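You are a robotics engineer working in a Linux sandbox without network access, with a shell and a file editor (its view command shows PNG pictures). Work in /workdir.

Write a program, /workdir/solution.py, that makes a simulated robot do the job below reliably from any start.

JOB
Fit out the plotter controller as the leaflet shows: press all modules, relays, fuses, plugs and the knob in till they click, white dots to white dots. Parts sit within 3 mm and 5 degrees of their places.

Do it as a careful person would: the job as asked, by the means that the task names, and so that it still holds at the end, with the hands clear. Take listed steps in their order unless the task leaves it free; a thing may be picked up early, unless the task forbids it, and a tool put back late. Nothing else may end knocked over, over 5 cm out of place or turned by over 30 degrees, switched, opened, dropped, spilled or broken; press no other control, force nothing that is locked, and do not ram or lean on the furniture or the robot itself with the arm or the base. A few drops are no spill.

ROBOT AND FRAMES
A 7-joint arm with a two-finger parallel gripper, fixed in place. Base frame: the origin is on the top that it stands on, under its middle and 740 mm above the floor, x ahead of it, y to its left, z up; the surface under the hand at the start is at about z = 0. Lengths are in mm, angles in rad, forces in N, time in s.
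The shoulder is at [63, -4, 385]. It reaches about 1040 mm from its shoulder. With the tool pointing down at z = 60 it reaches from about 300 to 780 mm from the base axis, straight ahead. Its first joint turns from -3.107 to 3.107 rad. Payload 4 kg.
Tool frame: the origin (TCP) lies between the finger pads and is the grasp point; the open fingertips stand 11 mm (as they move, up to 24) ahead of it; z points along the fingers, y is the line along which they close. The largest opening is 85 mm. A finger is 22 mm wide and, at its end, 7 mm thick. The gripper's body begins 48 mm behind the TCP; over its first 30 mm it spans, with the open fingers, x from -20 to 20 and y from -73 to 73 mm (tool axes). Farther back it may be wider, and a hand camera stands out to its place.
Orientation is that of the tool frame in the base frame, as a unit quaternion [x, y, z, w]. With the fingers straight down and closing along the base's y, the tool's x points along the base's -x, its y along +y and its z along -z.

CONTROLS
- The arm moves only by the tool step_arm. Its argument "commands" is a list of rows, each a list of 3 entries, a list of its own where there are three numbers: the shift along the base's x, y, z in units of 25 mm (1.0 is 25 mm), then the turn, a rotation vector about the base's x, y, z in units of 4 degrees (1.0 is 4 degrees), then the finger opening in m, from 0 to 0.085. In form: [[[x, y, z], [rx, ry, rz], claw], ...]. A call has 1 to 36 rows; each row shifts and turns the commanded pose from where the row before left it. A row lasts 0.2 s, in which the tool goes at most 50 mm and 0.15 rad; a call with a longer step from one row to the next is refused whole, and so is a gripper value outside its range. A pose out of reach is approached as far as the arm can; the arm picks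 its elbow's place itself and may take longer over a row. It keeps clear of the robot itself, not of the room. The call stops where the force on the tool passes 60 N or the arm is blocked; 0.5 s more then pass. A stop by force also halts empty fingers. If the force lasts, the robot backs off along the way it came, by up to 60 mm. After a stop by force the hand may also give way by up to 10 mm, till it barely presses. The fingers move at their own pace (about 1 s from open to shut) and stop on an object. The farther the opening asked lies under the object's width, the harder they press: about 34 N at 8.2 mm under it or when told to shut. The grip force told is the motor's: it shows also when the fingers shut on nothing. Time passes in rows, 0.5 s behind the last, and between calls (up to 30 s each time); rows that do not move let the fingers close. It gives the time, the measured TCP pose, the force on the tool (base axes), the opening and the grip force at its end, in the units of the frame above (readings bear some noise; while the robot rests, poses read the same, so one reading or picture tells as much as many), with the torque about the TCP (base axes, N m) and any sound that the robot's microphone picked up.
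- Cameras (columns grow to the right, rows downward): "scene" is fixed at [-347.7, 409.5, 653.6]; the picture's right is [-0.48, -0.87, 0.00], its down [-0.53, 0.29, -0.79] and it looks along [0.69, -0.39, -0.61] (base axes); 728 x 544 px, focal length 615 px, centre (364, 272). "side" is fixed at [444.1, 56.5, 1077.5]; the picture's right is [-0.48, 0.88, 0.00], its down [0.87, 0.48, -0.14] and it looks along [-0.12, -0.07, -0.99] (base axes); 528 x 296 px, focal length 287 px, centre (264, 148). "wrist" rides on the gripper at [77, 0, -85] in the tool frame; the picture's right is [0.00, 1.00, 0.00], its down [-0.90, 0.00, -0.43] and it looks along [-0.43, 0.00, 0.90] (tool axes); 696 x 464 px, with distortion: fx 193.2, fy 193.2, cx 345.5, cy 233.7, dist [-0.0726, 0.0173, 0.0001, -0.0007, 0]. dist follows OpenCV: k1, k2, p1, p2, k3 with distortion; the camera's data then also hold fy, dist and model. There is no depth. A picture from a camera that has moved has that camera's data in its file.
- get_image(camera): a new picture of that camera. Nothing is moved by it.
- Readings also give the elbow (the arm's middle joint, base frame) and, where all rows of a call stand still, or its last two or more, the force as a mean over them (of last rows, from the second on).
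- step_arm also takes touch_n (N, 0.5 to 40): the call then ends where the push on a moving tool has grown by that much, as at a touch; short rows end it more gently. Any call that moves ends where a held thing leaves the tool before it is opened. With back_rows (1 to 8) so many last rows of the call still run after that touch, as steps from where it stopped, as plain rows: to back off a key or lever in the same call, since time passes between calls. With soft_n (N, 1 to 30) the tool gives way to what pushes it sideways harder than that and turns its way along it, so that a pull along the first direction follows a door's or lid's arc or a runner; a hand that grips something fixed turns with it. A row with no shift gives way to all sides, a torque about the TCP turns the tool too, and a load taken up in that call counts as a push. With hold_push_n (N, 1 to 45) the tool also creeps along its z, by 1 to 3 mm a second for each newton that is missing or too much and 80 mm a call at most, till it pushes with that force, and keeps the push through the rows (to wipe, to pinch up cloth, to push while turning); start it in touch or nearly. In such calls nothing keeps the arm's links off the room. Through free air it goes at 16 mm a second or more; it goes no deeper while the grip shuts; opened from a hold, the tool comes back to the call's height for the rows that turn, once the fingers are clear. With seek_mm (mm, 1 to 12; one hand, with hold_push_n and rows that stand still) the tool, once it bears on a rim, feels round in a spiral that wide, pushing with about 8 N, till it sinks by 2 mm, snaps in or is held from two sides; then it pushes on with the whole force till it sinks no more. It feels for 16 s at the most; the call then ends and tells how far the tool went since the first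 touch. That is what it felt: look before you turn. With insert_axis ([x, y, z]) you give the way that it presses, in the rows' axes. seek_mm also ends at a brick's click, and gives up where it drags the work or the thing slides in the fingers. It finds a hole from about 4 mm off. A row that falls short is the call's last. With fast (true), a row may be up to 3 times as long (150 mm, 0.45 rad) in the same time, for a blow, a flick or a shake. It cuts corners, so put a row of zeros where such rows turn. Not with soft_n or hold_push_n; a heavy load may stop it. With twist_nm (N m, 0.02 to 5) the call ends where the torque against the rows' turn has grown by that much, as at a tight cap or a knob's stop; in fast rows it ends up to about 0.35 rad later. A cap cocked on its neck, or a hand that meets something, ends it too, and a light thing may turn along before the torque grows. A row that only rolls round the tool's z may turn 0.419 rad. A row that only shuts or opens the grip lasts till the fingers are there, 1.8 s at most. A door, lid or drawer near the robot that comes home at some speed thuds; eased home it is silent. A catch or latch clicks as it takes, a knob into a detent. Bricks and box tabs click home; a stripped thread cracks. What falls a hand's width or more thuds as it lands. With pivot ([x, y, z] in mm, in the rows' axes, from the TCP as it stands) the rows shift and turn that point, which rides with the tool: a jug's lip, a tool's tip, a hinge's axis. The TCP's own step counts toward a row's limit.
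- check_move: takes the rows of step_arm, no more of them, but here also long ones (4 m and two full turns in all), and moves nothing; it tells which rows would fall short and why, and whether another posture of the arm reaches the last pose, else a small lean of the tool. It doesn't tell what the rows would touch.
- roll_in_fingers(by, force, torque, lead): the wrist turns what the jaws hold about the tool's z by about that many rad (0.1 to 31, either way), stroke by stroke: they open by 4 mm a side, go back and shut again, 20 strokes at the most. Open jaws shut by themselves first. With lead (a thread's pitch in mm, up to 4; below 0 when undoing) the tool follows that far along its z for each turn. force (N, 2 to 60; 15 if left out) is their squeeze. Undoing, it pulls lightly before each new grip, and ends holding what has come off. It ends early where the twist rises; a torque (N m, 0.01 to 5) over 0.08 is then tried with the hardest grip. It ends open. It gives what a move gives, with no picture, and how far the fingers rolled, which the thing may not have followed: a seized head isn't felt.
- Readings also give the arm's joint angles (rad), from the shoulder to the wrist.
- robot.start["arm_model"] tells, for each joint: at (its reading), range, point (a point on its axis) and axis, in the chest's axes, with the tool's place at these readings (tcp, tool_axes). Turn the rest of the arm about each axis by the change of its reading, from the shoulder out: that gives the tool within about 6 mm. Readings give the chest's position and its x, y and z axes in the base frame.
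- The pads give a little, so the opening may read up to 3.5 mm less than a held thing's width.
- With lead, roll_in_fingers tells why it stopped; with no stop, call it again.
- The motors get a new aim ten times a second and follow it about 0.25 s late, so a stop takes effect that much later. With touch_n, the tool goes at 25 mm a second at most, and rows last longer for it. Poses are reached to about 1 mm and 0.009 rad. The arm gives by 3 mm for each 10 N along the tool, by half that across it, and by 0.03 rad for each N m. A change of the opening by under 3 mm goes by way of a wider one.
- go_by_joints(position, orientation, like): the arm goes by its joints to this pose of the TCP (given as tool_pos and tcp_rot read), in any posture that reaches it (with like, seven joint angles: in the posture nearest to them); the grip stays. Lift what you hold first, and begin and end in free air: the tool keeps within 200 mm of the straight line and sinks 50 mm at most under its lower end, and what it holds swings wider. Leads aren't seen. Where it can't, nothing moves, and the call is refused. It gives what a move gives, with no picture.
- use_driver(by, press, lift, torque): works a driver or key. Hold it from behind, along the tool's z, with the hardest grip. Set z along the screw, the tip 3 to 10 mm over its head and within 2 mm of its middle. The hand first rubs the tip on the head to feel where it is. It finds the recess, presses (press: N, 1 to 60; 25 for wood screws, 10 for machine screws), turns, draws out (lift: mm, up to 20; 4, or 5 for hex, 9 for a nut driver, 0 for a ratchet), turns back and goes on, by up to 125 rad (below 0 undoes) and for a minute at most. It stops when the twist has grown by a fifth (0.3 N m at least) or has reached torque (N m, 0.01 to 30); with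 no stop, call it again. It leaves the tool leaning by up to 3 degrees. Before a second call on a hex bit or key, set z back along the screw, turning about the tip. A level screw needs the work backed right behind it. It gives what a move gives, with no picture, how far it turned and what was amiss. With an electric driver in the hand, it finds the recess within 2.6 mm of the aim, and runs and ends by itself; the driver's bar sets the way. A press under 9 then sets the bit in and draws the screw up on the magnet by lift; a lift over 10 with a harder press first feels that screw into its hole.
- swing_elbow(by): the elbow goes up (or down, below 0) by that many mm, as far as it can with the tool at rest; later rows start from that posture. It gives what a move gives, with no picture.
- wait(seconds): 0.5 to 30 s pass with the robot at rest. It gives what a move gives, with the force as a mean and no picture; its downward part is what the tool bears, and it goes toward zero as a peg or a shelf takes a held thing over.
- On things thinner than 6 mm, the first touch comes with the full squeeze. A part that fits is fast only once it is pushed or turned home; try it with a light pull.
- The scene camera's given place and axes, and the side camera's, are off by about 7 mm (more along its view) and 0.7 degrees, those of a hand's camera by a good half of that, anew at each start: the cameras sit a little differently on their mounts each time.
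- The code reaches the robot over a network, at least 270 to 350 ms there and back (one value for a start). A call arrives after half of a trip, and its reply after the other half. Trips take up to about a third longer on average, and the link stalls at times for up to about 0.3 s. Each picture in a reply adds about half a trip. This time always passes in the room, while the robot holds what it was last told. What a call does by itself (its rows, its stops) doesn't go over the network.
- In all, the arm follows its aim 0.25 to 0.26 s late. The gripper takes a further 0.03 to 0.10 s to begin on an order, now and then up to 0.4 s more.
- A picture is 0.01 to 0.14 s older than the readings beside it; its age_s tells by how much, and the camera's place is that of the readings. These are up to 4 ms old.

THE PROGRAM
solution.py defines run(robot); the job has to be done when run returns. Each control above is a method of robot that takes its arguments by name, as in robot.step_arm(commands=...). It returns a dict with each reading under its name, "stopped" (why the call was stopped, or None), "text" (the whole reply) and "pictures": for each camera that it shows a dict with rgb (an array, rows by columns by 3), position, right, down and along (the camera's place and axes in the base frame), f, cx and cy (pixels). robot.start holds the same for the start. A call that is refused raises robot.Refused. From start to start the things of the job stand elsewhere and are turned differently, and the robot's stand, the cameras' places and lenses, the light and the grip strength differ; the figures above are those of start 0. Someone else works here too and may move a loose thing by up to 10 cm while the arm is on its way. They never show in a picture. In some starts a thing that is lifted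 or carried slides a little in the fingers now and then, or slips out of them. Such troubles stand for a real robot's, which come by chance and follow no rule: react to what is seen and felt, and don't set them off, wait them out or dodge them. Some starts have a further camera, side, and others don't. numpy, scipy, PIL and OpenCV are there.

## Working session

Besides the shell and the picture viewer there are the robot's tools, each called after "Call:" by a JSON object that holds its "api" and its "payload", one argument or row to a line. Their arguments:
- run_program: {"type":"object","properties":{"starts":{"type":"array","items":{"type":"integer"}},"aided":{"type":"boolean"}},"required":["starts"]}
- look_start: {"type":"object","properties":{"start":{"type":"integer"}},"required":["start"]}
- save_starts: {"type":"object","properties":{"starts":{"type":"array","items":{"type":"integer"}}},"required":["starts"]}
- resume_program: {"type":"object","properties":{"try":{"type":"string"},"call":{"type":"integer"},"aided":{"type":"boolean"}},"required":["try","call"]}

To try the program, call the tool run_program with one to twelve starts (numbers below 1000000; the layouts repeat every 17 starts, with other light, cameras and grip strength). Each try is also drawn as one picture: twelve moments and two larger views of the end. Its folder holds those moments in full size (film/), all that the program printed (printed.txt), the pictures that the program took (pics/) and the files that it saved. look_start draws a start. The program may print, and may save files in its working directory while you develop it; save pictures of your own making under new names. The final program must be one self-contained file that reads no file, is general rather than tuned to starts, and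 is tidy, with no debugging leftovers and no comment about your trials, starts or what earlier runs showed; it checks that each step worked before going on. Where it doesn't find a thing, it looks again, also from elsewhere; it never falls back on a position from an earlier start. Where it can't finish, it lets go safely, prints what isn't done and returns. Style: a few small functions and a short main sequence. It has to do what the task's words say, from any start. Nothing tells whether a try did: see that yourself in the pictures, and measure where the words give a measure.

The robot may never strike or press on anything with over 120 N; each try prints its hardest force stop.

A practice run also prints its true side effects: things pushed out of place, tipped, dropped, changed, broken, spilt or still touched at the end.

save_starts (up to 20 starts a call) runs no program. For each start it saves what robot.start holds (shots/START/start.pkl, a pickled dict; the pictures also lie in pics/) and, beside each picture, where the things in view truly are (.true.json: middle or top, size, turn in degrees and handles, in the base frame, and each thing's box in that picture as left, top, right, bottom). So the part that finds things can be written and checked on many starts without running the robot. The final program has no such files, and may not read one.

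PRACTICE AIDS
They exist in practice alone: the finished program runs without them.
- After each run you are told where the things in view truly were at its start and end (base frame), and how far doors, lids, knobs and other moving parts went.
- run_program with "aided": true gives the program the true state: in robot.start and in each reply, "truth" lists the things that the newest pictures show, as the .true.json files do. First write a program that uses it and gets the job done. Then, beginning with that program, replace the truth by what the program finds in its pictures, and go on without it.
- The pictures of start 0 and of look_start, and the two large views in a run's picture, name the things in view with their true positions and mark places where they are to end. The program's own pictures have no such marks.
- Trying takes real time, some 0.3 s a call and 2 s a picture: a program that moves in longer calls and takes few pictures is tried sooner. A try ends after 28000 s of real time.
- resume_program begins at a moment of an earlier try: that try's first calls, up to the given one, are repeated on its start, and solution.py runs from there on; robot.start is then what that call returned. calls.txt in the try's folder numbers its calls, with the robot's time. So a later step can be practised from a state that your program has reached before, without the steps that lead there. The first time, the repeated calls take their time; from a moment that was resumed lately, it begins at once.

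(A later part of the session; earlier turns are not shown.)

```bash
cd /workdir; cat src/a_base.py src/b_things.py src/c_arm.py
```

```text
"""Fits out the plotter controller: finds each part, stands it up if need be, and presses it into its socket.

Lengths are in mm, forces in N and angles in degrees, except for joint angles. A pose is a 4 x 4 matrix.
"""
import contextlib
import copy
import functools
import itertools
from dataclasses import dataclass, field

import cv2
import numpy as np
from scipy import ndimage
from scipy.optimize import least_squares
from scipy.spatial.transform import Rotation

X, Y, Z = np.eye(3)


class Setback(Exception):
    """A step did not work out; the caller looks again and tries anew."""


class NoWay(Setback):
    """The arm cannot get there."""


# ---------------------------------------------------------------- geometry

def unit(v):
    return v / np.maximum(np.linalg.norm(v, axis=-1, keepdims=True), 1e-9)


def make_pose(axes, origin):
    axes, origin = np.asarray(axes, float), np.asarray(origin, float)
    pose = np.zeros(np.broadcast_shapes(axes.shape[:-2], origin.shape[:-1]) + (4, 4))
    pose[..., :3, :3], pose[..., :3, 3], pose[..., 3, 3] = axes, origin, 1
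    return pose


def shift(by):
    return make_pose(np.eye(3), by)


def turn(axis, degrees=1.0):
    vectors = np.radians(degrees)[..., None] * np.asarray(axis, float)
    axes = Rotation.from_rotvec(vectors.reshape(-1, 3)).as_matrix()
    return make_pose(axes.reshape(vectors.shape + (3,)), np.zeros(3))


def flat_pose(place):
    """The pose on the table for (x, y, yaw)."""
    place = np.asarray(place, float)
    return shift(place * (1, 1, 0)) @ turn(Z, place[..., 2])


def nudged(pose, step):
    """The pose shifted by step[:3] and turned about its own origin by step[3:], both in base axes."""
    return make_pose(turn(step[3:])[:3, :3] @ pose[:3, :3], pose[:3, 3] + step[:3])


def step_between(start, goal):
    spin = Rotation.from_matrix(goal[:3, :3] @ start[:3, :3].T).as_rotvec(degrees=True)
    return np.r_[goal[:3, 3] - start[:3, 3], spin]


def apply(pose, points):
    return np.asarray(points, float) @ np.swapaxes(pose[..., :3, :3], -1, -2) + pose[..., None, :3, 3]


def heading(v):
    return np.degrees(np.arctan2(v[..., 1], v[..., 0]))


def grid(*axes):
    return np.stack(np.meshgrid(*axes, indexing='ij'), -1).reshape(-1, len(axes)).astype(float)


inverse = np.linalg.inv


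def heights(poses, halves):
    """The lowest and highest levels of boxes."""
    reach = (np.abs(poses[..., 2, :3]) * halves).sum(-1)
    return poses[..., 2, 3] - reach, poses[..., 2, 3] + reach


@dataclass
class Boxes:
    """Oriented boxes, for telling what would touch what."""
    poses: np.ndarray
    halves: np.ndarray

    def __add__(self, other):
        return Boxes(np.concatenate([self.poses, other.poses]), np.concatenate([self.halves, other.halves]))

    def above(self, level):
        """The boxes that reach above the level."""
        tall = heights(self.poses, self.halves)[1] > level
        return Boxes(self.poses[tall], self.halves[tall])

    def distances(self, points):
        """From each point to each box."""
        planes, points = np.float32(inverse(self.poses)).transpose(1, 2, 0), np.float32(points)
        outside = np.array([np.abs(points @ plane[:3] + plane[3]) - half for plane, half in zip(planes, np.float32(self.halves.T))])
        return np.sqrt((np.maximum(outside, 0) ** 2).sum(0)) + np.minimum(outside.max(0), 0)

    def gaps(self, movers, poses, limit):
        """For each pose of the movers, their least gap to these boxes, up to the limit."""
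        placed = poses[:, None] @ movers.poses
        near = self.distances(placed[..., :3, 3]) < np.linalg.norm(movers.halves, axis=1)[:, None] + limit
        near &= heights(placed, movers.halves)[0][..., None] < heights(self.poses, self.halves)[1] + limit
        pose, mover, box = np.nonzero(near)
        relative = inverse(self.poses)[box] @ placed[pose, mover]
        own = np.swapaxes(relative[:, :3, :3], 1, 2)
        axes = np.concatenate([np.broadcast_to(np.eye(3), own.shape), own]
                              + [unit(np.cross(own, edge) + 1e-6) for edge in (X, Y, Z)], 1)
        apart = (np.abs(axes @ relative[:, :3, 3:]) - np.abs(axes) @ self.halves[box, :, None]
                 - np.abs(axes @ relative[:, :3, :3]) @ movers.halves[mover, :, None])
        least = np.full(len(poses), float(limit))
        np.minimum.at(least, pose, apart[..., 0].max(1, initial=-np.inf))
        return least


def box(material, x, y, z, round_about=-1):
    """A solid; each span is (from, to) or a half width about zero. It is a cylinder if given an axis."""
    spans = [span if isinstance(span, tuple) else (-span, span) for span in (x, y, z)]
    return material, np.sort(spans), round_about


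def about(middle, half):
    return middle - half, middle + half


def ring(material, x, y, half_x, half_y, wall, z):
    return ([box(material, about(x + side * (half_x - wall / 2), wall / 2), about(y, half_y), z) for side in (-1, 1)]
            + [box(material, about(x, half_x), about(y + side * (half_y - wall / 2), wall / 2), z) for side in (-1, 1)])


def disc(material, x, y, radius, z):
    return box(material, about(x, radius), about(y, radius), z, 2)


class Model:
    """A rigid thing made of boxes and cylinders."""

    def __init__(self, solids):
        names, spans, round_about = zip(*solids)
        self.solids, self.spans, self.round_about = solids, np.array(spans, float), np.array(round_about)
        self.materials, self.made_of = np.unique(names, return_inverse=True)
        self.low, self.high = self.spans[..., 0].min(0), self.spans[..., 1].max(0)
        self.middle, self.radius = (self.low + self.high) / 2, np.linalg.norm(self.high - self.low) / 2

    def shifted(self, by):
        return [(name, spans + np.array(by)[:, None], axis) for name, spans, axis in self.solids]

    def boxes(self, pose=np.eye(4), margin=0.0):
        return Boxes(pose @ shift(self.spans.mean(2)), np.ptp(self.spans, axis=2) / 2 + margin)

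    def hull(self, pose=np.eye(4), margin=0.0):
        return Boxes(pose @ shift([self.middle]), np.array([(self.high - self.low) / 2 + margin]))

    def cast(self, origin, rays):
        """For unit rays from one point: how far they go, and the face hit (3 * material + axis; -1 for none)."""
        rays, ends = np.float32(rays + 1e-7), np.float32(self.spans - origin[:, None])
        grazing = (ends[..., 0] * ends[..., 1]).sum(1)
        solid, ray = np.nonzero(ends.mean(2) @ rays.T > np.where(grazing > 0, np.abs(grazing) ** 0.5, -np.inf)[:, None])
        (low, high), ways = ends.T.take(solid, 2), rays.T.take(ray, 1)
        enter, leave = np.minimum(low / ways, high / ways), np.maximum(low / ways, high / ways)
        for axis in set(self.round_about) - {-1}:
            across = np.ix_([axis - 1, axis - 2], self.round_about[solid] == axis)
            (u, v), (du, dv) = (low[across] + high[across]) / 2, ways[across]
            inside = (du * du + dv * dv) * (high[across][0] - u) ** 2 - (u * dv - v * du) ** 2
            root = np.sign(inside) * np.sqrt(np.abs(inside))
            enter[across], leave[across] = ((u * du + v * dv + side * root) / (du * du + dv * dv) for side in (-1, 1))
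        reach = enter.max(0)
        hits = np.flatnonzero((reach < leave.min(0)) & (reach > 0))
        hits = hits[np.argsort(-reach[hits])]
        depth, face = np.full(len(rays), np.inf, np.float32), np.full(len(rays), -1)
        depth[ray[hits]], face[ray[hits]] = reach[hits], 3 * self.made_of[solid[hits]] + enter[:, hits].argmax(0)
        return depth, face

# ---------------------------------------------------------------- what the things look like

COLOURS = dict(table=(130, 151, 166), wood=(200, 184, 156), grey=(95, 97, 105), white=(215, 215, 215),
               black=(25, 25, 27), pcb=(38, 98, 62), print=(100, 130, 108), ink=(35, 60, 45), green=(55, 150, 80),
               orange=(205, 110, 50), red=(175, 55, 55), yellow=(210, 175, 55), blue=(45, 90, 175),
               purple=(90, 50, 125), metal=(150, 148, 148), gold=(150, 125, 75), screen=(35, 38, 42), text=(115, 140, 190))
COLOURS.update({'dark ' + name: 0.75 * np.array(COLOURS[name]) for name in ('green', 'orange')})

LEAFLET_LEAN = turn(X, 60)
LEAFLET = Model([box('white', 210, (0, 300), (-2, 0))]
                + [box(name, x, y, (0, 0.1)) for name, x, y in (
                    ('ink', (-190, -115), (198, 238)), ('ink', (-78, 26), (22, 77)), ('ink', (77, 176), (12, 79)),
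                    ('print', (-86, -14), (195, 232)), ('print', (2, 66), (184, 216)), ('print', (114, 190), (195, 235)),
                    ('print', (-200, -132), (99, 150)), ('print', (-65, 182), (99, 161)), ('print', (-200, -101), (10, 75)))])
LEAFLET_STAND = Model([box('white', 210, (3, 155), (0, 3))])
BIN = Model([box('white', (-305, 0), (0, 462), (0, 78))])
BIN_SIGHT = Model([box('white', (-6, 0), (0, 462), (0, 75)), box('white', (-150, 0), (0, 6), (0, 75)),
                   box('table', (-5, 22), (-40, 440), (-1, 0)), box('table', (-100, 22), (-40, 5), (-1, 0))])
WALLS = Model([box('wall', (-500, 1300), (480, 700), (0, 1500)), box('wall', (1070, 1300), (-600, 700), (0, 1500))])
TABLE = Model([box('table', 2000, 2000, (-50, 0))])
SURVEY = np.array([(130 + 240 * i, -200 + 140 * side * (-1) ** i, 0) for i in range(4) for side in (1, -1)])

TRAY_TOP = 9.0
TRAY_SIGHT = Model([box('wood', 115, 120, (0, TRAY_TOP)), box('table', 145, 165, (-1, 0))])
TRAY_PLACES = shift([-262 * X, 262 * X])
NESTS = ([(x, 78.5, 10.4, 13, 3) for x in (-78, -26, 26, 78)] + [(-55, -5, 22, 11.7, 3), (46, -5, 16.2, 15, 3)],
         [(x, 78.5, 13, 7, 5) for x in (-78, -26, 26, 78)] + [(-78, 5, 10.5, 7, 5)]
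         + [(x, 5, 11.6, 4.7, 6.3) for x in (-10, 50.5)] + [(x, -70, 9.3, 10.8, 4) for x in (-70, -10)])
TRAYS = [Model([box('wood', 115, 120, (0, TRAY_TOP))]
               + [wall for *nest, height in nests for wall in ring('grey', *nest, 2.5, (TRAY_TOP, TRAY_TOP + height))])
         for nests in NESTS]


@dataclass(eq=False)
class Kind:
    """A kind of part, with its origin amid the tips of its pins.

    Fitted, it has the board's axes and its origin lies seat above the circuit board. Spins are the turns about its z
    that leave it the same, and rests the (roll, pitch) in which it can lie.
    """
    name: str
    colour: str
    model: Model
    socket: Model
    places: list
    seat: float
    spins: tuple = (0,)
    rests: tuple = ((0, 0), (90, 0), (-90, 0), (0, 90), (0, -90), (180, 0))
    more_handles: tuple = ()


def pins(xs, ys, length):
    return [box('gold', about(x, 0.35), about(y, 0.35), (0, length)) for x in xs for y in ys]


def row(count, pitch=2.54):
    return (np.arange(count) - (count - 1) / 2) * pitch


def plug(name, colour, poles, places):
    half = 2.5 * poles
    return Kind(name, colour, Model(
        [box(colour, half, 6, (7.9, 22)), box('dark ' + colour, half - 1.5, 3, (0, 7.9))]
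        + [disc('black', x, 1, 1.65, (21, 22.02)) for x in row(poles, 5.08)]
        + [box('metal', about(x, 1.9), (-6.02, -5), about(16, 1.9), 1) for x in row(poles, 5.08)]),
        Model(ring(colour, 0, 0, half + 0.9, 4.85, 1.5, (0, 10))), places, 2.9)


def fuse(colour, place):
    return Kind(colour + ' fuse', colour, Model(
        [box(colour, 9.4, 2.4, (6.6, 18.7))] + [box('metal', about(x, 2.4), 0.4, (0, 6.6)) for x in (-4.65, 4.65)]),
        Model([box('black', 9.15, 2.45, (0, 9.2)), box(colour, 13.6, 6.5, (0, 0.02))]), [place], 3.2, (0, 180), ((90, 0),))


MOTOR_PLUG = plug('motor plug', 'green', 4, [(x, 54) for x in (-80, -38, 4, 46)])
POWER_PLUG = plug('power plug', 'orange', 3, [(86, 54)])
DRIVER = Kind('driver', 'purple', Model(
    [box('metal', 6, (-4, 9), (10.3, 21.8)), box('purple', 7.5, 10.15, (8.6, 10.3)),
     disc('white', -3.1, -7.5, 1.9, (10, 10.32)), disc('white', 3.6, -7.6, 1.4, (10, 11.3))]
    + [box('black', about(x, 1.15), 10.1, (6.1, 8.6)) for x in (-6.35, 6.35)] + pins((-6.35, 6.35), row(8), 6.1)),
    Model([box('black', about(x, 1.85), 10.8, (0, 8.2)) for x in (-6.35, 6.35)]
          + [disc('black', 0, 3, 2.8, (0, 7.5)), disc('white', -3, -14.7, 2.3, (0, 0.02))]),
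    [(x, 10) for x in (-80, -38, 4, 46)], 2.1, rests=((0, 0), (-96, 0), (118, 0), (0, 98), (0, -98), (180, 0)),
    more_handles=(box('edges', 7.5, 10.15, (7, 10.3)),))
PROCESSOR = Kind('processor', 'red', Model(
    [box('red', 22.4, 8.9, (12.7, 14.3)), box('metal', (-22.9, -15.4), 3.7, (14.3, 18.3)),
     disc('white', -11, -5, 1.95, (14, 14.32)), box('metal', about(14.4, 2.2), 2, (14.3, 15.8)),
     box('black', about(1.4, 4.5), 4.5, (14.3, 15.3))]
    + [box('black', 18.8, about(y, 1.25), (6.6, 12.7)) for y in (-7.62, 7.62)] + pins(row(15), (-7.62, 7.62), 6.6)),
    Model([box('black', 19.6, about(y, 1.85), (0, 8.1)) for y in (-7.62, 7.62)] + [disc('white', -11, -13.5, 2.3, (0, 0.02))]),
    [(-76, -42)], 1.9, more_handles=(box('edges', 18.8, 8.9, (6.6, 14.3)),))
DISPLAY = Kind('display', 'black', Model(
    [box('grey', 19.8, 13.7, (6, 15.9)), box('screen', 17, (-7, 10.8), (15, 15.92)), disc('white', -14.2, -10.4, 1.9, (15, 15.92))]
    + pins(row(10), [11], 6) + pins(row(4), [-11], 6)),
    Model([box('black', 13.2, about(11, 1.95), (0, 8.1)), box('black', 5.6, about(-11, 1.95), (0, 8.1)),
           disc('white', -14, -18, 2.3, (0, 0.02))]), [(-18, -42)], 2.4)
RELAY = Kind('relay', 'blue', Model(
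    [box('blue', 7.45, 9.3, (6.5, 21.8)), box('white', 7, (5.2, 8.2), (21, 21.82)), box('text', 5.2, (-2.6, -0.4), (21, 21.82))]
    + pins(row(5), [6.5], 6.5) + pins(row(2), [-6.5], 6.5)),
    Model([box('black', 6.95, about(6.5, 1.95), (0, 8.1)), box('black', 3.15, about(-6.5, 1.95), (0, 8.1)),
           box('white', 7.6, about(12, 1.55), (0, 0.02))]), [(56, -44), (88, -44)], 2.3)
KNOB = Kind('knob', 'black', Model([disc('black', 0, 0, 9.1, (0, 15.9)), disc('metal', 0, 0, 8, (15, 16.1))]),
            Model([box('metal', 5.5, 5.5, (0, 6)), disc('metal', 0, 0, 4.3, (6, 10)), disc('metal', 0, 0, 2.9, (10, 22))]),
            [(25, -44)], 12, tuple(range(0, 360, 15)), ((0, 0), (90, 0), (180, 0)))
LEAFLET_ORDER = (MOTOR_PLUG, POWER_PLUG, DRIVER, fuse('yellow', (86, -10)), fuse('red', (86, 22)),
                 PROCESSOR, DISPLAY, RELAY, KNOB)

PCB = 20.0
BOARD_BASE = Model([box('grey', 115, 80, (0, 10)), box('pcb', 105, 70, (10, PCB))])
BOARD = Model(BOARD_BASE.solids + [solid for kind in LEAFLET_ORDER for place in kind.places
                                   for solid in kind.socket.shifted((*place, PCB))])
BOARD_SIGHTS = [(x, y, PCB) for x, y in ((-70, 40), (70, 40), (70, -40), (-70, -40), (0, 0))]
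DOTS = [(x, -4.7, PCB, 2.3) for x in (-83, -41, 1, 43)] + [(-32, -59.9, PCB, 2.3)]
SCREWS = [(x, y, PCB + 0.9, 2.5) for x in (-100, 100) for y in (-65, 65)]
VIAS = [(x, y, PCB, 0.8) for x, y in (
    (-87.3, 39.3), (-43.6, 41.6), (19.1, 40.6), (7.8, 31.3), (34.5, 33.8), (56.9, 40.8), (-67.6, -12), (-56.8, -1.3),
    (-19.8, -5), (3.6, -27.7), (5.7, -33.9), (5.4, -43.1), (-46.3, -48.9), (45, -24.3), (60.7, -14.8), (-97, -27.7),
    (-65.3, 11.1), (-63.7, 20.8))]
MARKS = np.array(DOTS + SCREWS + VIAS)

# ---------------------------------------------------------------- the arm and its hand

SHOULDER, UPPER_ARM, FOREARM, WRIST_TO_TCP = np.array([60, 0, 384.8]), 420.8, 314.4, 309.5
CAMERA_MOUNT = shift((76.9, 0, -84.7)) @ turn(Y, -25.5) @ turn(Z, 90)
POINTING_DOWN = turn(Y, 180)
STAND = Model([box('plate', (-90, 120), (-128, 212), (70, 100)), box('foot', (-95, 105), 95, (0, 70)),
               box('column', about(60, 45), 45, (100, 300)), box('pole', about(-52, 30), about(172, 30), (100, 1500)),
               box('flange', about(-52, 44), about(172, 44), (100, 115)), box('head', about(-52, 90), about(172, 90), (790, 1500))])
TRUNK = Model([box('room for the shoulder', about(60, 85), 85, (130, 480))]).boxes()


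def tip_reach(opening):
    """How far the fingertips stand ahead of the TCP."""
    return np.sqrt(57.15 ** 2 - (opening / 2 - 5.2) ** 2) - 32.95


def hand_model(opening, sweep=0.0):
    """The pads exactly, the rest with room to spare, while the fingers open further by sweep."""
    tip, inner = tip_reach(opening), (opening + sweep) / 2
    solids = [box(name, width, (side * opening / 2, side * (inner + thick)), (tip - back, tip - front))
              for name, width, thick, back, front in (('pad', 11, 7, 38, 0), ('finger', 11, 15, 42, 6),
                                                      ('knuckle', 17, 34, 62, 38)) for side in (-1, 1)]
    solids += [box('links', width, min(inner + out, 77), (-100, tip - front))
               for width, out, front in ((22, 20, 54), (17, 46, 56), (17, 58, 72))]
    return Model(solids + [box('body', 41, 43, (-215, -92)), box('connector', (-59, -30), 24, (-128, -76)),
                           box('camera', (38, 103), 18, (-128, -76)), box('sensor', (30, 84), 54, (-168, -124))])


def wrist_of(poses):
    """From the shoulder to the wrist, for each pose of the tool."""
    return poses[:, :3, 3] - WRIST_TO_TCP * poses[:, :3, 2] - SHOULDER


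class Kinematics:
    def __init__(self, start):
        model = start['arm_model']
        chest = np.array(start['chest position'])
        self.rest, self.axes = np.array(model['at']), unit(np.array(model['axis']))
        self.points, self.limits = np.array(model['point']) + chest, np.array(model['range'])
        self.tool = make_pose(Rotation.from_matrix(np.transpose(model['tool_axes'])).as_matrix(), model['tcp'] + chest)

    def forward(self, joints):
        """The tool's pose and the joints' places for each row of joint angles."""
        chain, places = np.eye(4), []
        for point, axis, angle in zip(self.points, self.axes, np.degrees(joints - self.rest).T):
            chain = chain @ shift(point) @ turn(axis, angle) @ shift(-point)
            places.append(apply(chain, [point])[:, 0])
        return chain @ self.tool, np.stack(places, 1)

    @staticmethod
    def backward(poses, swivel, flipped):
        """Joint angles with the elbow swung out by swivel, leaving aside the links' small sideways offsets."""
        def euler(m, near):
            angles = np.stack([np.arctan2(m[:, 1, 2], m[:, 0, 2]), np.arccos(np.clip(m[:, 2, 2], -1, 1)),
                               np.arctan2(m[:, 2, 1], -m[:, 2, 0])], 1)
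            other = np.cos(angles[:, 0] - near) < 0
            angles[other] = angles[other] * (1, -1, 1) + (np.pi, 0, np.pi)
            return (angles + np.pi) % (2 * np.pi) - np.pi

        wrist = wrist_of(poses)
        span, bearing = np.linalg.norm(wrist, axis=1), heading(wrist)
        bend = np.arccos(np.clip((span ** 2 - UPPER_ARM ** 2 - FOREARM ** 2) / (2 * UPPER_ARM * FOREARM), -1, 1))
        lean = np.arccos(wrist[:, 2] / span) - np.arctan2(FOREARM * np.sin(bend), UPPER_ARM + FOREARM * np.cos(bend))
        upper = turn(unit(wrist), swivel) @ turn(Z, bearing) @ turn(Y, np.degrees(lean))
        hand = np.swapaxes(upper @ turn(Y, np.degrees(bend)), 1, 2) @ poses @ turn(Z, 180)
        return np.c_[euler(upper, np.radians(bearing)) * (1, 1, -1), bend, euler(hand, np.pi * flipped) * (-1, 1, -1)]

    def pulled(self, joints, pose):
        """The posture near these joint angles that comes closest to the pose."""
        for _ in range(12):
            here, *moved = self.forward(joints + np.r_[np.zeros((1, 7)), 1e-3 * np.eye(7)])[0]
            weights = np.repeat((1, 5), 3)
            slopes = np.transpose([step_between(here, there) * weights for there in moved]) * 1e3
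            step = slopes.T @ np.linalg.solve(slopes @ slopes.T + 400 * np.eye(6), step_between(here, pose) * weights)
            joints = np.clip(joints + step / max(1, 4 * np.abs(step).max()), *(self.limits + (0.06, -0.06)).T)
            joints[3] = max(joints[3], 0.3)
        return joints

    def slack(self, joints):
        """How far the tightest joint is from its end, or the elbow from being stretched."""
        room = np.minimum(joints - self.limits[:, 0], self.limits[:, 1] - joints)
        room[..., 3] = np.minimum(2 * room[..., 3], joints[..., 3] - 0.25)
        return room.min(-1)

    @staticmethod
    def link_gaps(places, obstacles):
        """How far the links stay from the obstacles, and the wrist from the shoulder."""
        share = np.linspace(0.2, 1, 7)[:, None, None]
        beads = np.concatenate([places[:, a] + share * (places[:, b] - places[:, a]) for a, b in ((1, 3), (3, 5), (5, 6))])
        column = SHOULDER * (1, 1, 0) + np.clip(beads[13:, :, 2:], 100, SHOULDER[2]) * Z
        return np.minimum(obstacles.above(50).distances(beads).min((0, 2)) - 52, np.linalg.norm(beads[13:] - column, axis=2).min(0) - 115)

    def postures(self, paths, obstacles, current):
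        """For each path of poses, the cost of the best posture along it (inf for none) and its first joint angles."""
        costs, chosen = np.full(len(paths), np.inf), np.zeros((len(paths), 7))
        if not len(paths):
            return costs, chosen
        for swivel, flipped in itertools.product((0, 12, -12, 25, -25, 40, -40, 55, -55, 70, -70), (0, 1)):
            joints = self.backward(paths.reshape(-1, 4, 4), swivel, flipped).reshape(len(paths), -1, 7)
            slack = self.slack(joints).min(1)
            nimble = np.hypot(np.sin(joints[..., 5]), 0.5 * np.cos(joints[..., 4])).min(1)
            cost = (abs(swivel) / 40 + 0.05 * np.abs(joints[:, 0] - current).max(1) + 3 * np.maximum(np.abs(joints[:, 0, 4]) - 1.8, 0)
                    + 5 * np.maximum(0.3 - slack, 0) + 5 * np.maximum(0.35 - nimble, 0))
            smooth = np.abs(np.diff(joints, axis=1)).max((1, 2), initial=0) < 0.7
            rows = np.flatnonzero((slack > 0.08) & smooth & (cost < costs))
            if len(rows):
                gaps = self.link_gaps(self.forward(joints[rows].reshape(-1, 7))[1], obstacles)
                rows = rows[gaps.reshape(len(rows), -1).min(1) > 15]
                costs[rows], chosen[rows] = cost[rows], joints[rows, 0]
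        return costs, chosen

    def waypoints(self, start, goal):
        """The start, the goal, and postures that may be of use on the way."""
        nodes = [start, goal]
        line = np.linspace(start, goal, 5)
        poses = self.forward(line)[0]
        for joints, pose in zip(line[::4], poses[::4]):
            outward = unit((pose[:3, 3] - SHOULDER) * (1, 1, 0))
            for by in (40 * Z, 110 * Z, 260 * Z, -90 * pose[:3, 2], 70 * outward, 120 * (outward + Z), 120 * (Z - outward)):
                nodes.append(self.pulled(joints, shift(by) @ pose))
            nodes += [np.r_[np.radians(heading(outward)), 0.1, 0, 1.5, other[4:]] for other in (start, goal)]
        nodes += [np.r_[0.7 * joints[0], joints[1:]] for joints in nodes]
        poses[:, :3, 3] = np.linspace(poses[0, :3, 3], poses[-1, :3, 3], 5) + 25 * Z
        return np.array(nodes + [self.pulled(joints, pose) for joints, pose in zip(line[1:-1], poses[1:-1])])

    def route(self, start, goal, hand, obstacles):
        """Postures from start to goal such that turning the joints evenly between them touches nothing."""
        def gaps(joints):
            poses, places = self.forward(joints)
            return np.minimum((obstacles + TRUNK).gaps(hand, poses, 18), self.link_gaps(places, obstacles) + 8)

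        nodes = self.waypoints(start, goal)
        tools = self.forward(np.linspace(nodes[:, None], nodes, 3).reshape(-1, 7))[0][:, :3, 3].reshape(3, len(nodes), -1, 3)
        lengths = 0.3 + np.linalg.norm(nodes[:, None] - nodes, axis=2) + np.linalg.norm(np.diff(tools, axis=0), axis=3).sum(0) / 120
        needed = np.full(len(nodes), 17.0)
        needed[:2] = gaps(nodes[:2]) - 2
        reached, queue = {}, [(0.0, [0])]
        while queue and 1 not in reached:
            queue.sort(key=lambda entry: -entry[0] - (entry[1][-1] != 1) * lengths[entry[1][-1], 1])
            length, path = queue.pop()
            a, b = ([0] + path)[-2:]
            if b in reached:
                continue
            share = np.linspace(0, 1, int(9 * lengths[a, b]))
            if (gaps(nodes[a] + share[:, None] * (nodes[b] - nodes[a])) >= min(needed[a], needed[b])).all():
                reached[b] = path
                queue += [(length + lengths[b, c], path + [c]) for c in range(len(nodes)) if c not in reached]
        if 1 not in reached:
            raise NoWay('no free way for the arm')
        return [joints for a, b in itertools.pairwise(nodes[reached[1]]) for joints in self.legs(a, b)]

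    def legs(self, start, goal):
        """Splits a joint move until the tool neither strays far from the straight line nor sinks."""
        way = self.forward(np.linspace(start, goal, 15))[0][:, :3, 3]
        if np.abs(way - np.linspace(way[0], way[-1], 15)).max() < 110 and way[:, 2].min() > way[[0, -1], 2].min() - 30:
            return [goal]
        return self.legs(start, (start + goal) / 2) + self.legs((start + goal) / 2, goal)


class Arm:
    """Moves the robot and keeps its newest readings. The pose of a held part is given in the tool's frame."""

    def __init__(self, robot):
        self.robot, self.kinematics = robot, Kinematics(robot.start)
        self.mount, self.gains, self.held, self.clicks = CAMERA_MOUNT, np.ones(3), None, 0
        self.read(robot.start)
        self.aim, self.asked = self.pose, min(self.opening, 85.0)

    def read(self, reply):
        self.pose = make_pose(Rotation.from_quat(reply['tcp_rot']).as_matrix(), reply['tool_pos'])
        self.joints, self.opening = np.array(reply['joint angles']), reply['grip_width']
        self.force = np.array(reply.get('mean force', reply['ft_force']))
        self.stopped = reply['stopped']
        self.clicks += sum(line.startswith('heard') and ('snap' in line or 'click' in line) for line in reply['text'].splitlines())
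        if self.stopped:
            self.aim = self.pose
        if self.held and (self.opening < 2.5 or 'left the tool' in (self.stopped or '')):
            name, self.held = self.held.kind.name, None
            raise Setback(f'the {name} slipped out of the fingers')

    def send(self, steps, **options):
        rows = [[(step[:3] / 25).tolist(), (step[3:] / 4).tolist(), float(self.asked) / 1000] for step in steps]
        self.read(self.robot.step_arm(commands=rows, **options))

    def glide(self, goal, pace=12.0, rest=1, **options):
        """Goes straight to the goal, by pace mm a row."""
        step = step_between(self.aim, goal)
        count = int(min(max(np.linalg.norm(step[:3]) / pace, np.linalg.norm(step[3:]) / 4), 34 - rest)) + 1
        self.aim = goal
        self.send([step / count] * count + [np.zeros(6)] * rest, **options)

    def settle(self, goal, **options):
        """Goes to the goal and corrects what the fingertips miss it by."""
        self.glide(nudged(self.aim, step_between(self.pose, goal)), rest=2, **options)
        for _ in range(6):
            if np.abs(apply(goal, [25 * Z]) - apply(self.pose, [25 * Z])).max() < 0.45 or self.stopped:
                break
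            self.glide(nudged(self.aim, 0.6 * step_between(self.pose, goal)))

    def set_fingers(self, opening):
        self.asked = np.clip(opening, 0, 85)
        self.send([np.zeros(6)] * 3)

    def hand(self):
        boxes = hand_model(self.opening).boxes()
        return boxes + self.held.kind.model.hull(self.held.pose) if self.held else boxes

    def swing(self, joints):
        """Turns the joints evenly to these angles; if that is refused, leads the tool the same way and returns False."""
        count = int(min(12 * np.abs(joints - self.joints).sum() + 2, 37))
        way = self.kinematics.forward(np.linspace(self.joints, joints, count))[0]
        self.aim = way[-1]
        try:
            self.read(self.robot.go_by_joints(position=self.aim[:3, 3].tolist(), like=joints.tolist(),
                                              orientation=Rotation.from_matrix(self.aim[:3, :3]).as_quat().tolist()))
            return True
        except self.robot.Refused:
            with contextlib.suppress(self.robot.Refused):
                self.send([step_between(*pair) for pair in itertools.pairwise(way)], touch_n=10)
            self.aim = self.pose
            return False

    def travel(self, pose, joints, obstacles):
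        """Goes round the obstacles to the pose, in about that posture."""
        goal = self.kinematics.pulled(joints, pose)
        for _ in range(3):
            for joints in self.kinematics.route(self.joints, goal, self.hand(), obstacles):
                before = self.joints
                arrived = self.swing(joints)
                if self.stopped or np.linalg.norm(self.force) > 8:
                    self.swing(before)
                    raise Setback('the arm met something on its way')
                if not arrived:
                    break
            else:
                return
        raise NoWay('the robot refuses to go there')

    def look(self):
        picture = self.robot.get_image(camera='wrist')['pictures']['wrist']
        return View({**picture, 'rgb': picture['rgb'] * self.gains}, self.opening, self.mount, self.joints)
```

```bash
cd /workdir; cat src/d_see.py src/e_fit.py src/f_parts.py
```

```text
# ---------------------------------------------------------------- pictures

def tones(rgb):
    """Log brightness, red against green, and yellow against blue."""
    return np.log(np.float32(rgb) + 12) @ np.float32([[1 / 3, 1, 0.5], [1 / 3, -1, 0.5], [1 / 3, 0, -1]])


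def sample(image, pixels):
    """The image's values at (..., 2) pixels; zero outside of it."""
    flat = pixels.reshape(-1, 2).astype(np.float32)
    rows = np.resize(flat, (len(flat) // 1024 + 1, 1024, 2))
    values = cv2.remap(image, rows, None, cv2.INTER_LINEAR)
    return values.reshape((-1,) + image.shape[2:])[:len(flat)].reshape(pixels.shape[:-1] + image.shape[2:])


class View:
    """A picture, with the known things that may hide others; for the hand's camera, give the opening and the mount."""

    def __init__(self, picture, opening=None, mount=CAMERA_MOUNT, joints=None):
        axes = np.transpose([picture['right'], picture['down'], picture['along']])
        self.tool = make_pose(Rotation.from_matrix(axes).as_matrix(), picture['position']) @ inverse(CAMERA_MOUNT)
        self.camera, self.rgb = self.tool @ mount, np.float32(picture['rgb'])
        self.focal = np.array([picture['f'], picture.get('fy', picture['f'])])
        self.centre, self.lens = np.array([picture['cx'], picture['cy']]), np.array(picture.get('dist', np.zeros(5)), float)
        self.free = np.pad(np.ones(self.rgb[4:, 4:, 0].shape, np.uint8), 2)
        self.things, self.joints = [], joints
        if opening is not None:
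            solids = hand_model(opening).solids
            self.things.append((Model(solids[:2]), self.tool))
            self.mask(Model(solids[4:]), self.tool)

    def mask(self, model, pose):
        """Leaves out what the model covers."""
        height, width = self.free.shape
        rays = self.rays(grid(np.arange(1.5, height, 4), np.arange(1.5, width, 4))[:, ::-1])
        _, face = model.cast((self.camera - pose)[:3, 3] @ pose[:3, :3], rays @ pose[:3, :3])
        self.free = self.free & cv2.erode(cv2.resize(np.uint8(face < 0).reshape(height // 4, -1), (width, height)), np.ones((5, 5)))

    def rays(self, pixels):
        bent = (np.asarray(pixels, float) - self.centre) / self.focal
        flat = cv2.undistortPointsIter(bent[:, None], np.eye(3), self.lens, None, None, (cv2.TERM_CRITERIA_COUNT, 15, 0))
        return unit(np.c_[flat[:, 0], np.ones(len(flat))]) @ self.camera[:3, :3].T

    def project(self, points):
        local = (points - self.camera[:3, 3]) @ self.camera[:3, :3]
        x, y = (np.clip(local[..., i] / np.maximum(local[..., 2], 1e-3), -4, 4) for i in (0, 1))
        k1, k2, p1, p2, k3 = self.lens
        square = x * x + y * y
        scale = 1 + square * (k1 + square * (k2 + square * k3)) + 2 * (p1 * y + p2 * x)
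        return np.stack([x * scale + p2 * square, y * scale + p1 * square], -1) * self.focal + self.centre

    def shows(self, points):
        return sample(self.free, self.project(points)) > 0


# ---------------------------------------------------------------- finding the large things

def surface(model, spacing, facing=Z):
    """Points on the model as seen from afar, with their tones."""
    across = np.arange(-model.radius, model.radius, spacing)
    slanted = turn(facing, 17)[:3, :3] @ np.c_[np.cross(Y, facing), Y]
    eye = model.middle + 3000 * facing
    rays = unit(model.middle + grid(across, across) @ slanted.T - eye)
    depth, face = model.cast(eye, rays)
    hit = face >= 0
    return eye + depth[hit, None] * rays[hit], tones([COLOURS[model.materials[f // 3]] for f in face[hit]])


def likeness(points, expected, places, views, step):
    """For each (x, y, yaw), how well the pictures' tones at the points correlate with the expected ones."""
    weights, total, count = np.float32((0.4, 1, 1)), 0, 0
    world = np.float32(apply(flat_pose(places), points))
    for view in views:
        pixels = view.project(world)
        seen = np.float32(sample(view.free, pixels))[..., None]
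        blur = max(0.6, 0.3 * step * view.focal[0] / view.camera[2, 3])
        found = sample(cv2.GaussianBlur(tones(view.rgb), (0, 0), blur), pixels)
        number = seen.sum(1, keepdims=True) + 1e-3
        a, b = ((v - (v * seen).sum(1, keepdims=True) / number) * seen * weights for v in (found, expected))
        total, count = total + 2 * (a * b).sum((1, 2)), count + (a * a + b * b).sum((1, 2))
    return total / (count + 0.3 * len(points) * np.var(expected * weights, 0).sum())


def locate(surfaces, places, views, step):
    """The place at which all of the surfaces are seen best, refined on ever finer grids."""
    around = grid((-1, 0, 1), (-1, 0, 1), (-0.5, 0, 0.5))
    for keep in (12, 6, 3, 1, 1, 1, 1, 1):
        scores = np.concatenate([np.maximum([likeness(*each, some, views, step) for each in surfaces], 0).prod(0)
                                 for some in np.array_split(places, len(places) // 400 + 1)])
        best, step = places[np.argsort(-scores)[:keep]], step * 0.62
        places = (best[:, None] + step * around).reshape(-1, 3)
    return flat_pose(best[0])


def places_in(frame, xs, ys, yaws):
    places = grid(xs, ys, yaws)
    return np.c_[apply(frame, places)[:, :2], places[:, 2] + heading(frame[:3, 0])]


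def find_workplace(views):
    """The middle between the two trays, with y away from the robot and toward the leaflet."""
    points, expected = surface(TRAY_SIGHT, 24)
    places = np.concatenate([places_in(turn(Z, yaw), range(-630, 631, 30), range(120, 511, 30), [0]) for yaw in range(0, 360, 6)])
    return locate([(apply(place, points), expected) for place in TRAY_PLACES], places, views, 30)


def find_board(views, near):
    places = places_in(near, range(-160, 161, 20), range(-220, 141, 20), range(0, 360, 12))
    return locate([surface(Model(BOARD.solids + [box('table', 130, 95, (-1, 0))]), 7)], places, views, 20)


def find_leaflet(views, workplace):
    points, expected = surface(LEAFLET, 14)
    places = places_in(workplace, range(-220, 221, 20), range(60, 321, 20), range(-16, 17, 8))
    return locate([(apply(LEAFLET_LEAN, points), expected)], places, views, 20)


def find_tray(views, near):
    places = places_in(near, range(-120, 121, 20), range(-120, 121, 20), range(-30, 31, 10))
    return locate([surface(TRAY_SIGHT, 8)], places, views, 20)


def find_bin(views, leaflet):
    places = places_in(leaflet, np.arange(-620, -220, 12), np.arange(-420, -180, 16), (-4, 0, 4))
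    return locate([surface(BIN_SIGHT, 7, unit(X + Z))], places, views, 12)


def white_balance(views, leaflet):
    """The gains that make the leaflet's paper grey."""
    points = apply(leaflet, surface(LEAFLET, 10)[0])
    white = np.percentile(np.concatenate([sample(view.rgb, view.project(points))[view.shows(points)] for view in views]), 75, 0)
    return np.float32(np.clip(white.mean() / white, 0.85, 1.15))


# ---------------------------------------------------------------- fitting a model to pictures

CONTRAST = np.float32([[0.33, 0.7, 0.35], [0.33, -0.7, 0.35], [0.33, 0, -0.7]])
FREE = np.eye(6)
FLAT = FREE[[0, 1, 5]]


def blurred(image, sigma):
    return cv2.GaussianBlur(np.float32(image), (0, 0), sigma).reshape(image.shape)


def spread(image, known, sigma):
    """The local mean of the image where it is known, carried on into the rest."""
    both = np.dstack([image * known[..., None], known])
    both = blurred(both, sigma) + 1e-4 * both.mean((0, 1)) + 1e-12
    return both[..., :-1] / both[..., -1:]


def plausible(seen, own):
    """The colour nearest to the seen one that light, shade and glare can make of a material's own."""
    level, own_level = seen.mean(-1, keepdims=True), own.mean(-1, keepdims=True)
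    tint, own_tint = seen - level, own - own_level
    strength = (tint * own_tint).sum(-1, keepdims=True) / ((own_tint ** 2).sum(-1, keepdims=True) + 1)
    level = np.clip(level, 0.5 * own_level - 10, 1.5 * own_level + 25)
    expected = level + np.clip(strength, 0.45, 1.5) * own_tint
    return expected + np.clip(seen - expected, -0.04 * level, 0.04 * level)


class Patch:
    """The part of a view about a point, resampled as if the camera were aimed at it."""

    def __init__(self, view, middle, radius, spacing):
        self.eye, self.spacing = view.camera[:3, 3], spacing
        self.distance, self.along = np.linalg.norm(middle - self.eye), unit(middle - self.eye)
        across = unit(np.cross(self.along, (0.8, 0.5, 0.1)))
        self.axes, steps = np.array([across, np.cross(self.along, across)]), np.arange(-radius, radius + 0.01, spacing)
        points = middle + grid(steps, steps) @ self.axes
        self.rays, self.shape = unit(points - self.eye), (len(steps), len(steps))
        pixels = view.project(points).reshape(self.shape + (2,))
        self.rgb, self.free = sample(view.rgb, pixels), sample(view.free, pixels) > 0
        self.pixel = spacing / np.linalg.norm(np.diff(pixels, axis=0), axis=2).mean()
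        self.hidden_from = np.inf
        for model, pose in view.things:
            self.hidden_from = np.minimum(self.hidden_from, self.cast(model, pose)[0].ravel() + 3)

    def cast(self, model, pose):
        depth, face = model.cast((self.eye - pose[:3, 3]) @ pose[:3, :3], self.rays @ pose[:3, :3])
        return depth.reshape(self.shape), np.where(depth < self.hidden_from, face, -1).reshape(self.shape)

    def draw(self, model, pose, blur):
        """The patch, the model drawn over its background in the best-fitting colours, and the model's depth."""
        depth, face = self.cast(model, pose)
        faces = np.unique(face[face >= 0])
        sigma = np.hypot(blur, 0.8 * self.pixel) / self.spacing
        seen, cover = blurred(self.rgb, blur / self.spacing), blurred(face[..., None] == np.r_[-1, faces], sigma)
        ground = cover[..., :1] * spread(seen, (cover[..., 0] > 0.95) & self.free, sigma + 1.2 / self.spacing)
        own = np.float32([COLOURS[model.materials[f // 3]] for f in faces]).reshape(-1, 3)
        shares = cover[self.free, 1:]
        colours = np.linalg.solve(shares.T @ shares + 0.5 * np.eye(len(faces)), shares.T @ (seen - ground)[self.free] + 0.5 * own)
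        drawn = ground + cover[..., 1:] @ np.float32(plausible(colours, own))
        return seen, drawn, spread(np.where(face < 0, 0, depth - self.distance)[..., None], face >= 0, sigma) + self.distance

    def compare(self, model, pose, blur):
        """The misfit, and the normal equations for a step of the pose."""
        seen, drawn, depth = self.draw(model, pose, blur)
        error = (seen - drawn) @ CONTRAST
        square = (error ** 2).sum(2) / 12 ** 2
        slopes = np.stack(np.gradient(drawn @ CONTRAST, self.spacing, axis=(0, 1)), -1)
        used = self.free & ((slopes ** 2).sum((2, 3)) > 9)
        rays, depth = self.rays[used.ravel()], depth[used]
        pull = slopes[used] @ self.axes
        pull = (pull - (pull @ rays[..., None]) * self.along) * (self.distance / depth)[..., None]
        lever = np.radians(self.eye + depth * rays - pose[:3, 3])
        weight = (1 + square[used]) ** -0.5
        rows = (np.dstack([pull, np.cross(lever[:, None], pull)]) * weight[:, None, None]).reshape(-1, 6)
        return np.log1p(square[self.free]).sum() * self.spacing ** 2, rows.T @ rows, -rows.T @ (error[used] * weight[:, None]).ravel()


def refine(model, pose, patches, freedom, blurs):
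    """The pose that fits the patches best, moved only along the rows of freedom, and its misfit."""
    drift = np.zeros(6)
    for blur in blurs:
        misfit, matrix, vector = (sum(terms) for terms in zip(*(patch.compare(model, pose, blur) for patch in patches)))
        matrix = freedom @ matrix @ freedom.T
        step = np.linalg.solve(matrix + (1e-4 * np.trace(matrix) + 1) * np.eye(len(freedom)), freedom @ vector) @ freedom
        drift = 1.4 * step / max(1, np.abs(step / (1, 1, 1, 5, 5, 5)).max()) + 0.6 * drift * (drift @ vector > 0)
        pose = nudged(pose, drift)
    return pose, misfit


# ---------------------------------------------------------------- the board's marks

def sight_marks(view, board, reach):
    """The marks that are found within reach of where they are expected, and their pixels."""
    step = 0.15 + reach / 40
    wide, narrow = (step * np.arange(-count, count + 1) for count in (int((reach + 3.4) / step), int(3.4 / step)))
    matches = []
    for *mark, radius in MARKS:
        pixels = view.project(apply(board, mark + grid(wide, wide, [0]))).reshape(len(wide), -1, 2)
        spot = blurred(np.hypot(narrow, narrow[:, None]) < radius, 0.5 / step)
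        match = cv2.matchTemplate(sample(view.rgb, pixels)[..., 0], spot, cv2.TM_CCOEFF_NORMED)
        matches.append(np.maximum(match, 0) * view.shows(apply(board, [mark])))
    shifts = grid(*[row(len(matches[0]), step)] * 2, [0])
    together = shifts[sum(cv2.dilate(match, np.ones((5, 5))) ** 4 for match in matches).argmax()]
    matches = np.reshape(matches, (len(MARKS), -1)) * (np.linalg.norm(shifts - together, axis=1) < 3.5)
    good = matches.max(1) > 0.72
    return MARKS[good, :3], view.project(apply(board, (MARKS[:, :3] + shifts[matches.argmax(1)])[good]))


def fit_marks(views, board, mount, calibrate=False):
    """The board's pose and, to calibrate, the camera's true mount, with the marks that bear them out."""
    def changed(step):
        return nudged(board, step[:3] @ FLAT), nudged(mount, step[3:]) if calibrate else mount

    def errors(step):
        pose, camera = changed(step)
        for view in views:
            view.camera = view.tool @ camera
        found = [view.project(apply(pose, marks)) - pixels for view, (marks, pixels) in zip(views, sights)]
        return np.r_[np.concatenate(found).ravel(), 0.01 * step]

    for reach in (15, 8, 3, 1.5):
        sights = [sight_marks(view, board, reach) for view in views]
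        step = least_squares(errors, np.zeros(9 if calibrate else 3), loss='cauchy', f_scale=reach / 5).x
        agree = np.hypot(*errors(step)[:-len(step)].reshape(-1, 2).T) < 1
        board, mount = changed(step)
    return board, mount, np.concatenate([marks for marks, _ in sights])[agree]


# ---------------------------------------------------------------- finding the parts

HUES = dict(green=0.3, orange=0.4, purple=0.12, yellow=0.45, red=0.35, blue=0.45)  # with the least chroma that counts


@dataclass(eq=False)
class Part:
    """A part as seen: how well it matches, and by how much it beats its other poses."""
    kind: Kind
    pose: np.ndarray
    match: float = 1.0
    lead: float = 9.0

    @property
    def sure(self):
        return self.match > 0.56 and self.lead > 3

    @property
    def middle(self):
        return apply(self.pose, [self.kind.model.middle])[0]


def colour_votes(rgb, seen):
    """For a top view in cells of 3 mm: how clearly each cell shows each of the hues, and lastly a dark blob."""
    level, chroma = np.split(tones(rgb), [1], -1)
    along = chroma @ unit(tones([COLOURS[hue] for hue in HUES])[:, 1:]).T
    hues = np.clip((along - np.float32(list(HUES.values()))) / 0.25, 0, 1) * (along == along.max(-1, keepdims=True))
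    narrow, wide = (cv2.morphologyEx(level[..., 0] * seen, cv2.MORPH_CLOSE, cv2.getStructuringElement(cv2.MORPH_ELLIPSE, size))
                    for size in ((3, 3), (17, 17)))
    return np.concatenate([hues, (np.clip((wide - narrow - 0.25) / 0.7, 0, 1) * (1 - hues.max(-1)))[..., None]], -1)


def differs(rgb, earlier, points):
    """Whether the colours at the points are unlike all that an earlier view showed thereabouts."""
    low, high = (sample(bound(tones(earlier.rgb), np.ones((3, 3))), earlier.project(points)) for bound in (cv2.erode, cv2.dilate))
    return np.abs(tones(rgb) - np.clip(tones(rgb), low, high)).sum(-1) > 0.25


def spots(views, frame, spans, before=()):
    """(strength, colour, point) where the views agree on a patch of colour; with earlier views, only on new ones."""
    axes = [np.arange(*span, step) for span, step in zip(spans, (3, 3, 8))]
    points = np.float32(apply(frame, grid(*axes))).reshape(*map(len, axes), 3)
    votes, weights = 0, 0.03
    for view, earlier in itertools.zip_longest(views, before):
        rgb, seen = sample(view.rgb, view.project(points)), view.shows(points)
        weight = (seen * (250 / np.linalg.norm(points - view.camera[:3, 3], axis=-1)) ** 4)[..., None]
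        new = differs(rgb, earlier, points)[..., None] if earlier else True
        votes, weights = votes + weight * colour_votes(rgb, seen) * new, weights + weight
    votes = ndimage.gaussian_filter(votes / weights, (2.2, 2.2, 0, 0))
    peaks = np.argwhere((votes == ndimage.maximum_filter(votes, (11, 11, 9, 1))) & (votes > 0.025))
    return sorted(((votes[x, y, z, hue], [*HUES, 'black'][hue], np.float64(points[x, y, z])) for x, y, z, hue in peaks),
                  key=lambda spot: -spot[0])


def strangeness(rgb, colours):
    """For each pixel and each colour, how badly the pixel goes with a surface of that colour."""
    seen = rgb[..., None, :]
    return np.log1p((((seen - plausible(seen, np.float32(colours))) @ CONTRAST) ** 2).sum(-1) / 8 ** 2)


def edges(image, weak):
    """The direction of the edge at each pixel, as its doubled angle's cosine and sine, faded where it is weak."""
    down, right = np.gradient(blurred(image, 0.6), axis=(0, 1))
    doubled = np.stack([(down ** 2 - right ** 2).sum(2), 2 * (down * right).sum(2)])
    return doubled / (np.hypot(*doubled) + weak ** 2)


def resting(model, spin, spot):
    """The model, turned by spin, with its middle over the spot and its lowest point level with it."""
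    solids = model.boxes(spin)
    lowest = heights(solids.poses, solids.halves)[0].min()
    return shift(spot - np.r_[apply(spin, [model.middle])[0, :2], lowest]) @ spin


def ways_to_lie(model, rests, places, step):
    return [resting(model, turn(Z, yaw) @ turn(X, roll) @ turn(Y, pitch), place)
            for place, (roll, pitch), yaw in itertools.product(places, rests, range(0, 360, step))]


def angle_between(kind, pose, other):
    return min(np.linalg.norm(step_between(pose, other @ turn(Z, spin))[3:]) for spin in kind.spins)


def guesses(kind, views, spot, floor):
    """Rough poses near the spot, for each way to lie, going by the part's colours and edges."""
    model, offsets = kind.model, grid(range(-13, 14), range(-13, 14), (0, TRAY_TOP / 2, TRAY_TOP))
    patches, spectra = [Patch(view, spot, model.radius + 16, (model.radius + 16) / 24) for view in views], []
    for patch in patches:
        patch.hidden_from = np.inf
        rim = np.r_[patch.rgb[[0, -1], ::5], patch.rgb[::5, [0, -1]].swapaxes(0, 1)].reshape(-1, 3)
        votes = np.sort(strangeness(patch.rgb, rim))[..., 4:5] - strangeness(patch.rgb, [COLOURS[m] for m in model.materials])
        spectra.append(np.fft.rfft2(np.r_[np.moveaxis(votes, 2, 0).clip(-1, 2), 3 * edges(patch.rgb @ CONTRAST, 4)] * patch.free))
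    found = []
    for pose in ways_to_lie(model, kind.rests, [np.r_[spot[:2], floor]], 15):
        scores = 0
        for patch, spectrum in zip(patches, spectra):
            masks = patch.cast(model, pose)[1][..., None] // 3 == np.arange(len(model.materials))
            own = np.fft.rfft2(np.r_[np.moveaxis(masks, 2, 0), edges(masks, 0.3)])
            sums = np.fft.fftshift(np.fft.irfft2((spectrum * own.conj()).sum(0), patch.shape))
            scores = scores + sample(np.float32(sums), offsets @ patch.axes[::-1].T / patch.spacing + 24)
        found.append((scores.max(), shift(offsets[scores.argmax()]) @ pose))
    poses = []
    for _, pose in sorted(found, key=lambda entry: -entry[0]):
        wanted = len(poses) < 13 or pose[2, 2] > 0.9 and sum(other[2, 2] > 0.9 for other in poses) < 2
        if wanted and all(angle_between(kind, pose, other) > 50 for other in poses):
            poses.append(pose)
    return poses


def match_of(model, pose, patches):
    """How much of the detail about the model's place it explains: about 1 at best, 0 or less if it is not there."""
    explained, detail = 0, 1
    for patch in patches:
        seen, drawn, _ = patch.draw(model, pose, 0.7)
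        near = (blurred(patch.cast(model, pose)[1] >= 0, 2 / patch.spacing) > 0.1) & patch.free
        bare = spread(seen, ~near & patch.free, 5 / patch.spacing)
        without, left = (np.log1p((((seen - image) @ CONTRAST) ** 2).sum(2) / 12 ** 2)[near].sum() for image in (bare, drawn))
        explained, detail = explained + without - left, detail + without + 0.1 * near.sum()
    return explained / detail


def outline_match(model, pose, patches):
    """The share of the model's outline along which the patches have an edge."""
    outlines = [edges(patch.cast(model, pose)[1][..., None] >= 0, 0.1) * patch.free for patch in patches]
    shared = sum((outline * edges(patch.rgb @ CONTRAST, 3 * patch.spacing)).sum() for outline, patch in zip(outlines, patches))
    return shared / (1 + sum(np.hypot(*outline).sum() for outline in outlines))


def merit(model, pose, misfit, patches):
    return 30 * match_of(model, pose, patches) - misfit / len(patches) / model.radius


def settled(kind, pose, patches, floor):
    """The pose fitted finely, and its merit; it is flat on the floor or a tray unless leaning fits clearly better."""
    model, blurs = kind.model, (1, 1, 0.7, 0.7, 0.5, 0.5)
    up = max(((turn(X, roll) @ turn(Y, pitch))[2, :3] for roll, pitch in kind.rests), key=lambda way: way @ pose[2, :3])
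    spin = make_pose(Rotation.align_vectors([Z], [pose[:3, :3] @ up])[0].as_matrix() @ pose[:3, :3], np.zeros(3))
    middle = apply(pose, [model.middle])[0]
    fits = [refine(model, resting(model, spin, np.r_[middle[:2], floor + rise]), patches, FLAT, blurs) for rise in (0, TRAY_TOP)]
    fits.append(refine(model, pose, patches, FREE, blurs * 2))
    merits = np.array([merit(model, *fit, patches) for fit in fits]) - (0, 0, 4)
    return fits[merits.argmax()][0], merits.max()


def recognise(kind, views, spot, floor=0.0):
    """The part of this kind that best explains the views near the spot."""
    model, poses = kind.model, guesses(kind, views, spot, floor)
    patches = [Patch(view, spot, model.radius + 14, 0.9) for view in views]
    poses = [refine(model, pose, patches, FREE[[0, 1, 2, 5]], (1.5, 1.5, 1))[0] for pose in poses]
    for keep in (7, 4):
        fits = [refine(model, pose, patches, FREE, (1.5, 1.2, 1, 1, 0.8)) for pose in poses]
        poses = [pose for pose, _ in sorted(fits, key=lambda fit: -merit(model, *fit, patches))[:keep]]
    patches = [Patch(view, apply(poses[0], [model.middle])[0], model.radius + 6, 0.5) for view in views]
    fits = sorted((settled(kind, pose, patches, floor) for pose in poses), key=lambda fit: -fit[1])
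    fits += [settled(kind, fits[0][0] @ turn(Z, spin), patches, floor) for spin in (0, 180)]
    (pose, best), *others = sorted(fits, key=lambda fit: -fit[1])
    rival = max((fit[1] for fit in others if angle_between(kind, pose, fit[0]) > 40), default=-np.inf)
    return Part(kind, pose, min(match_of(model, pose, patches), 1.5 * outline_match(model, pose, patches)), best - rival)
```

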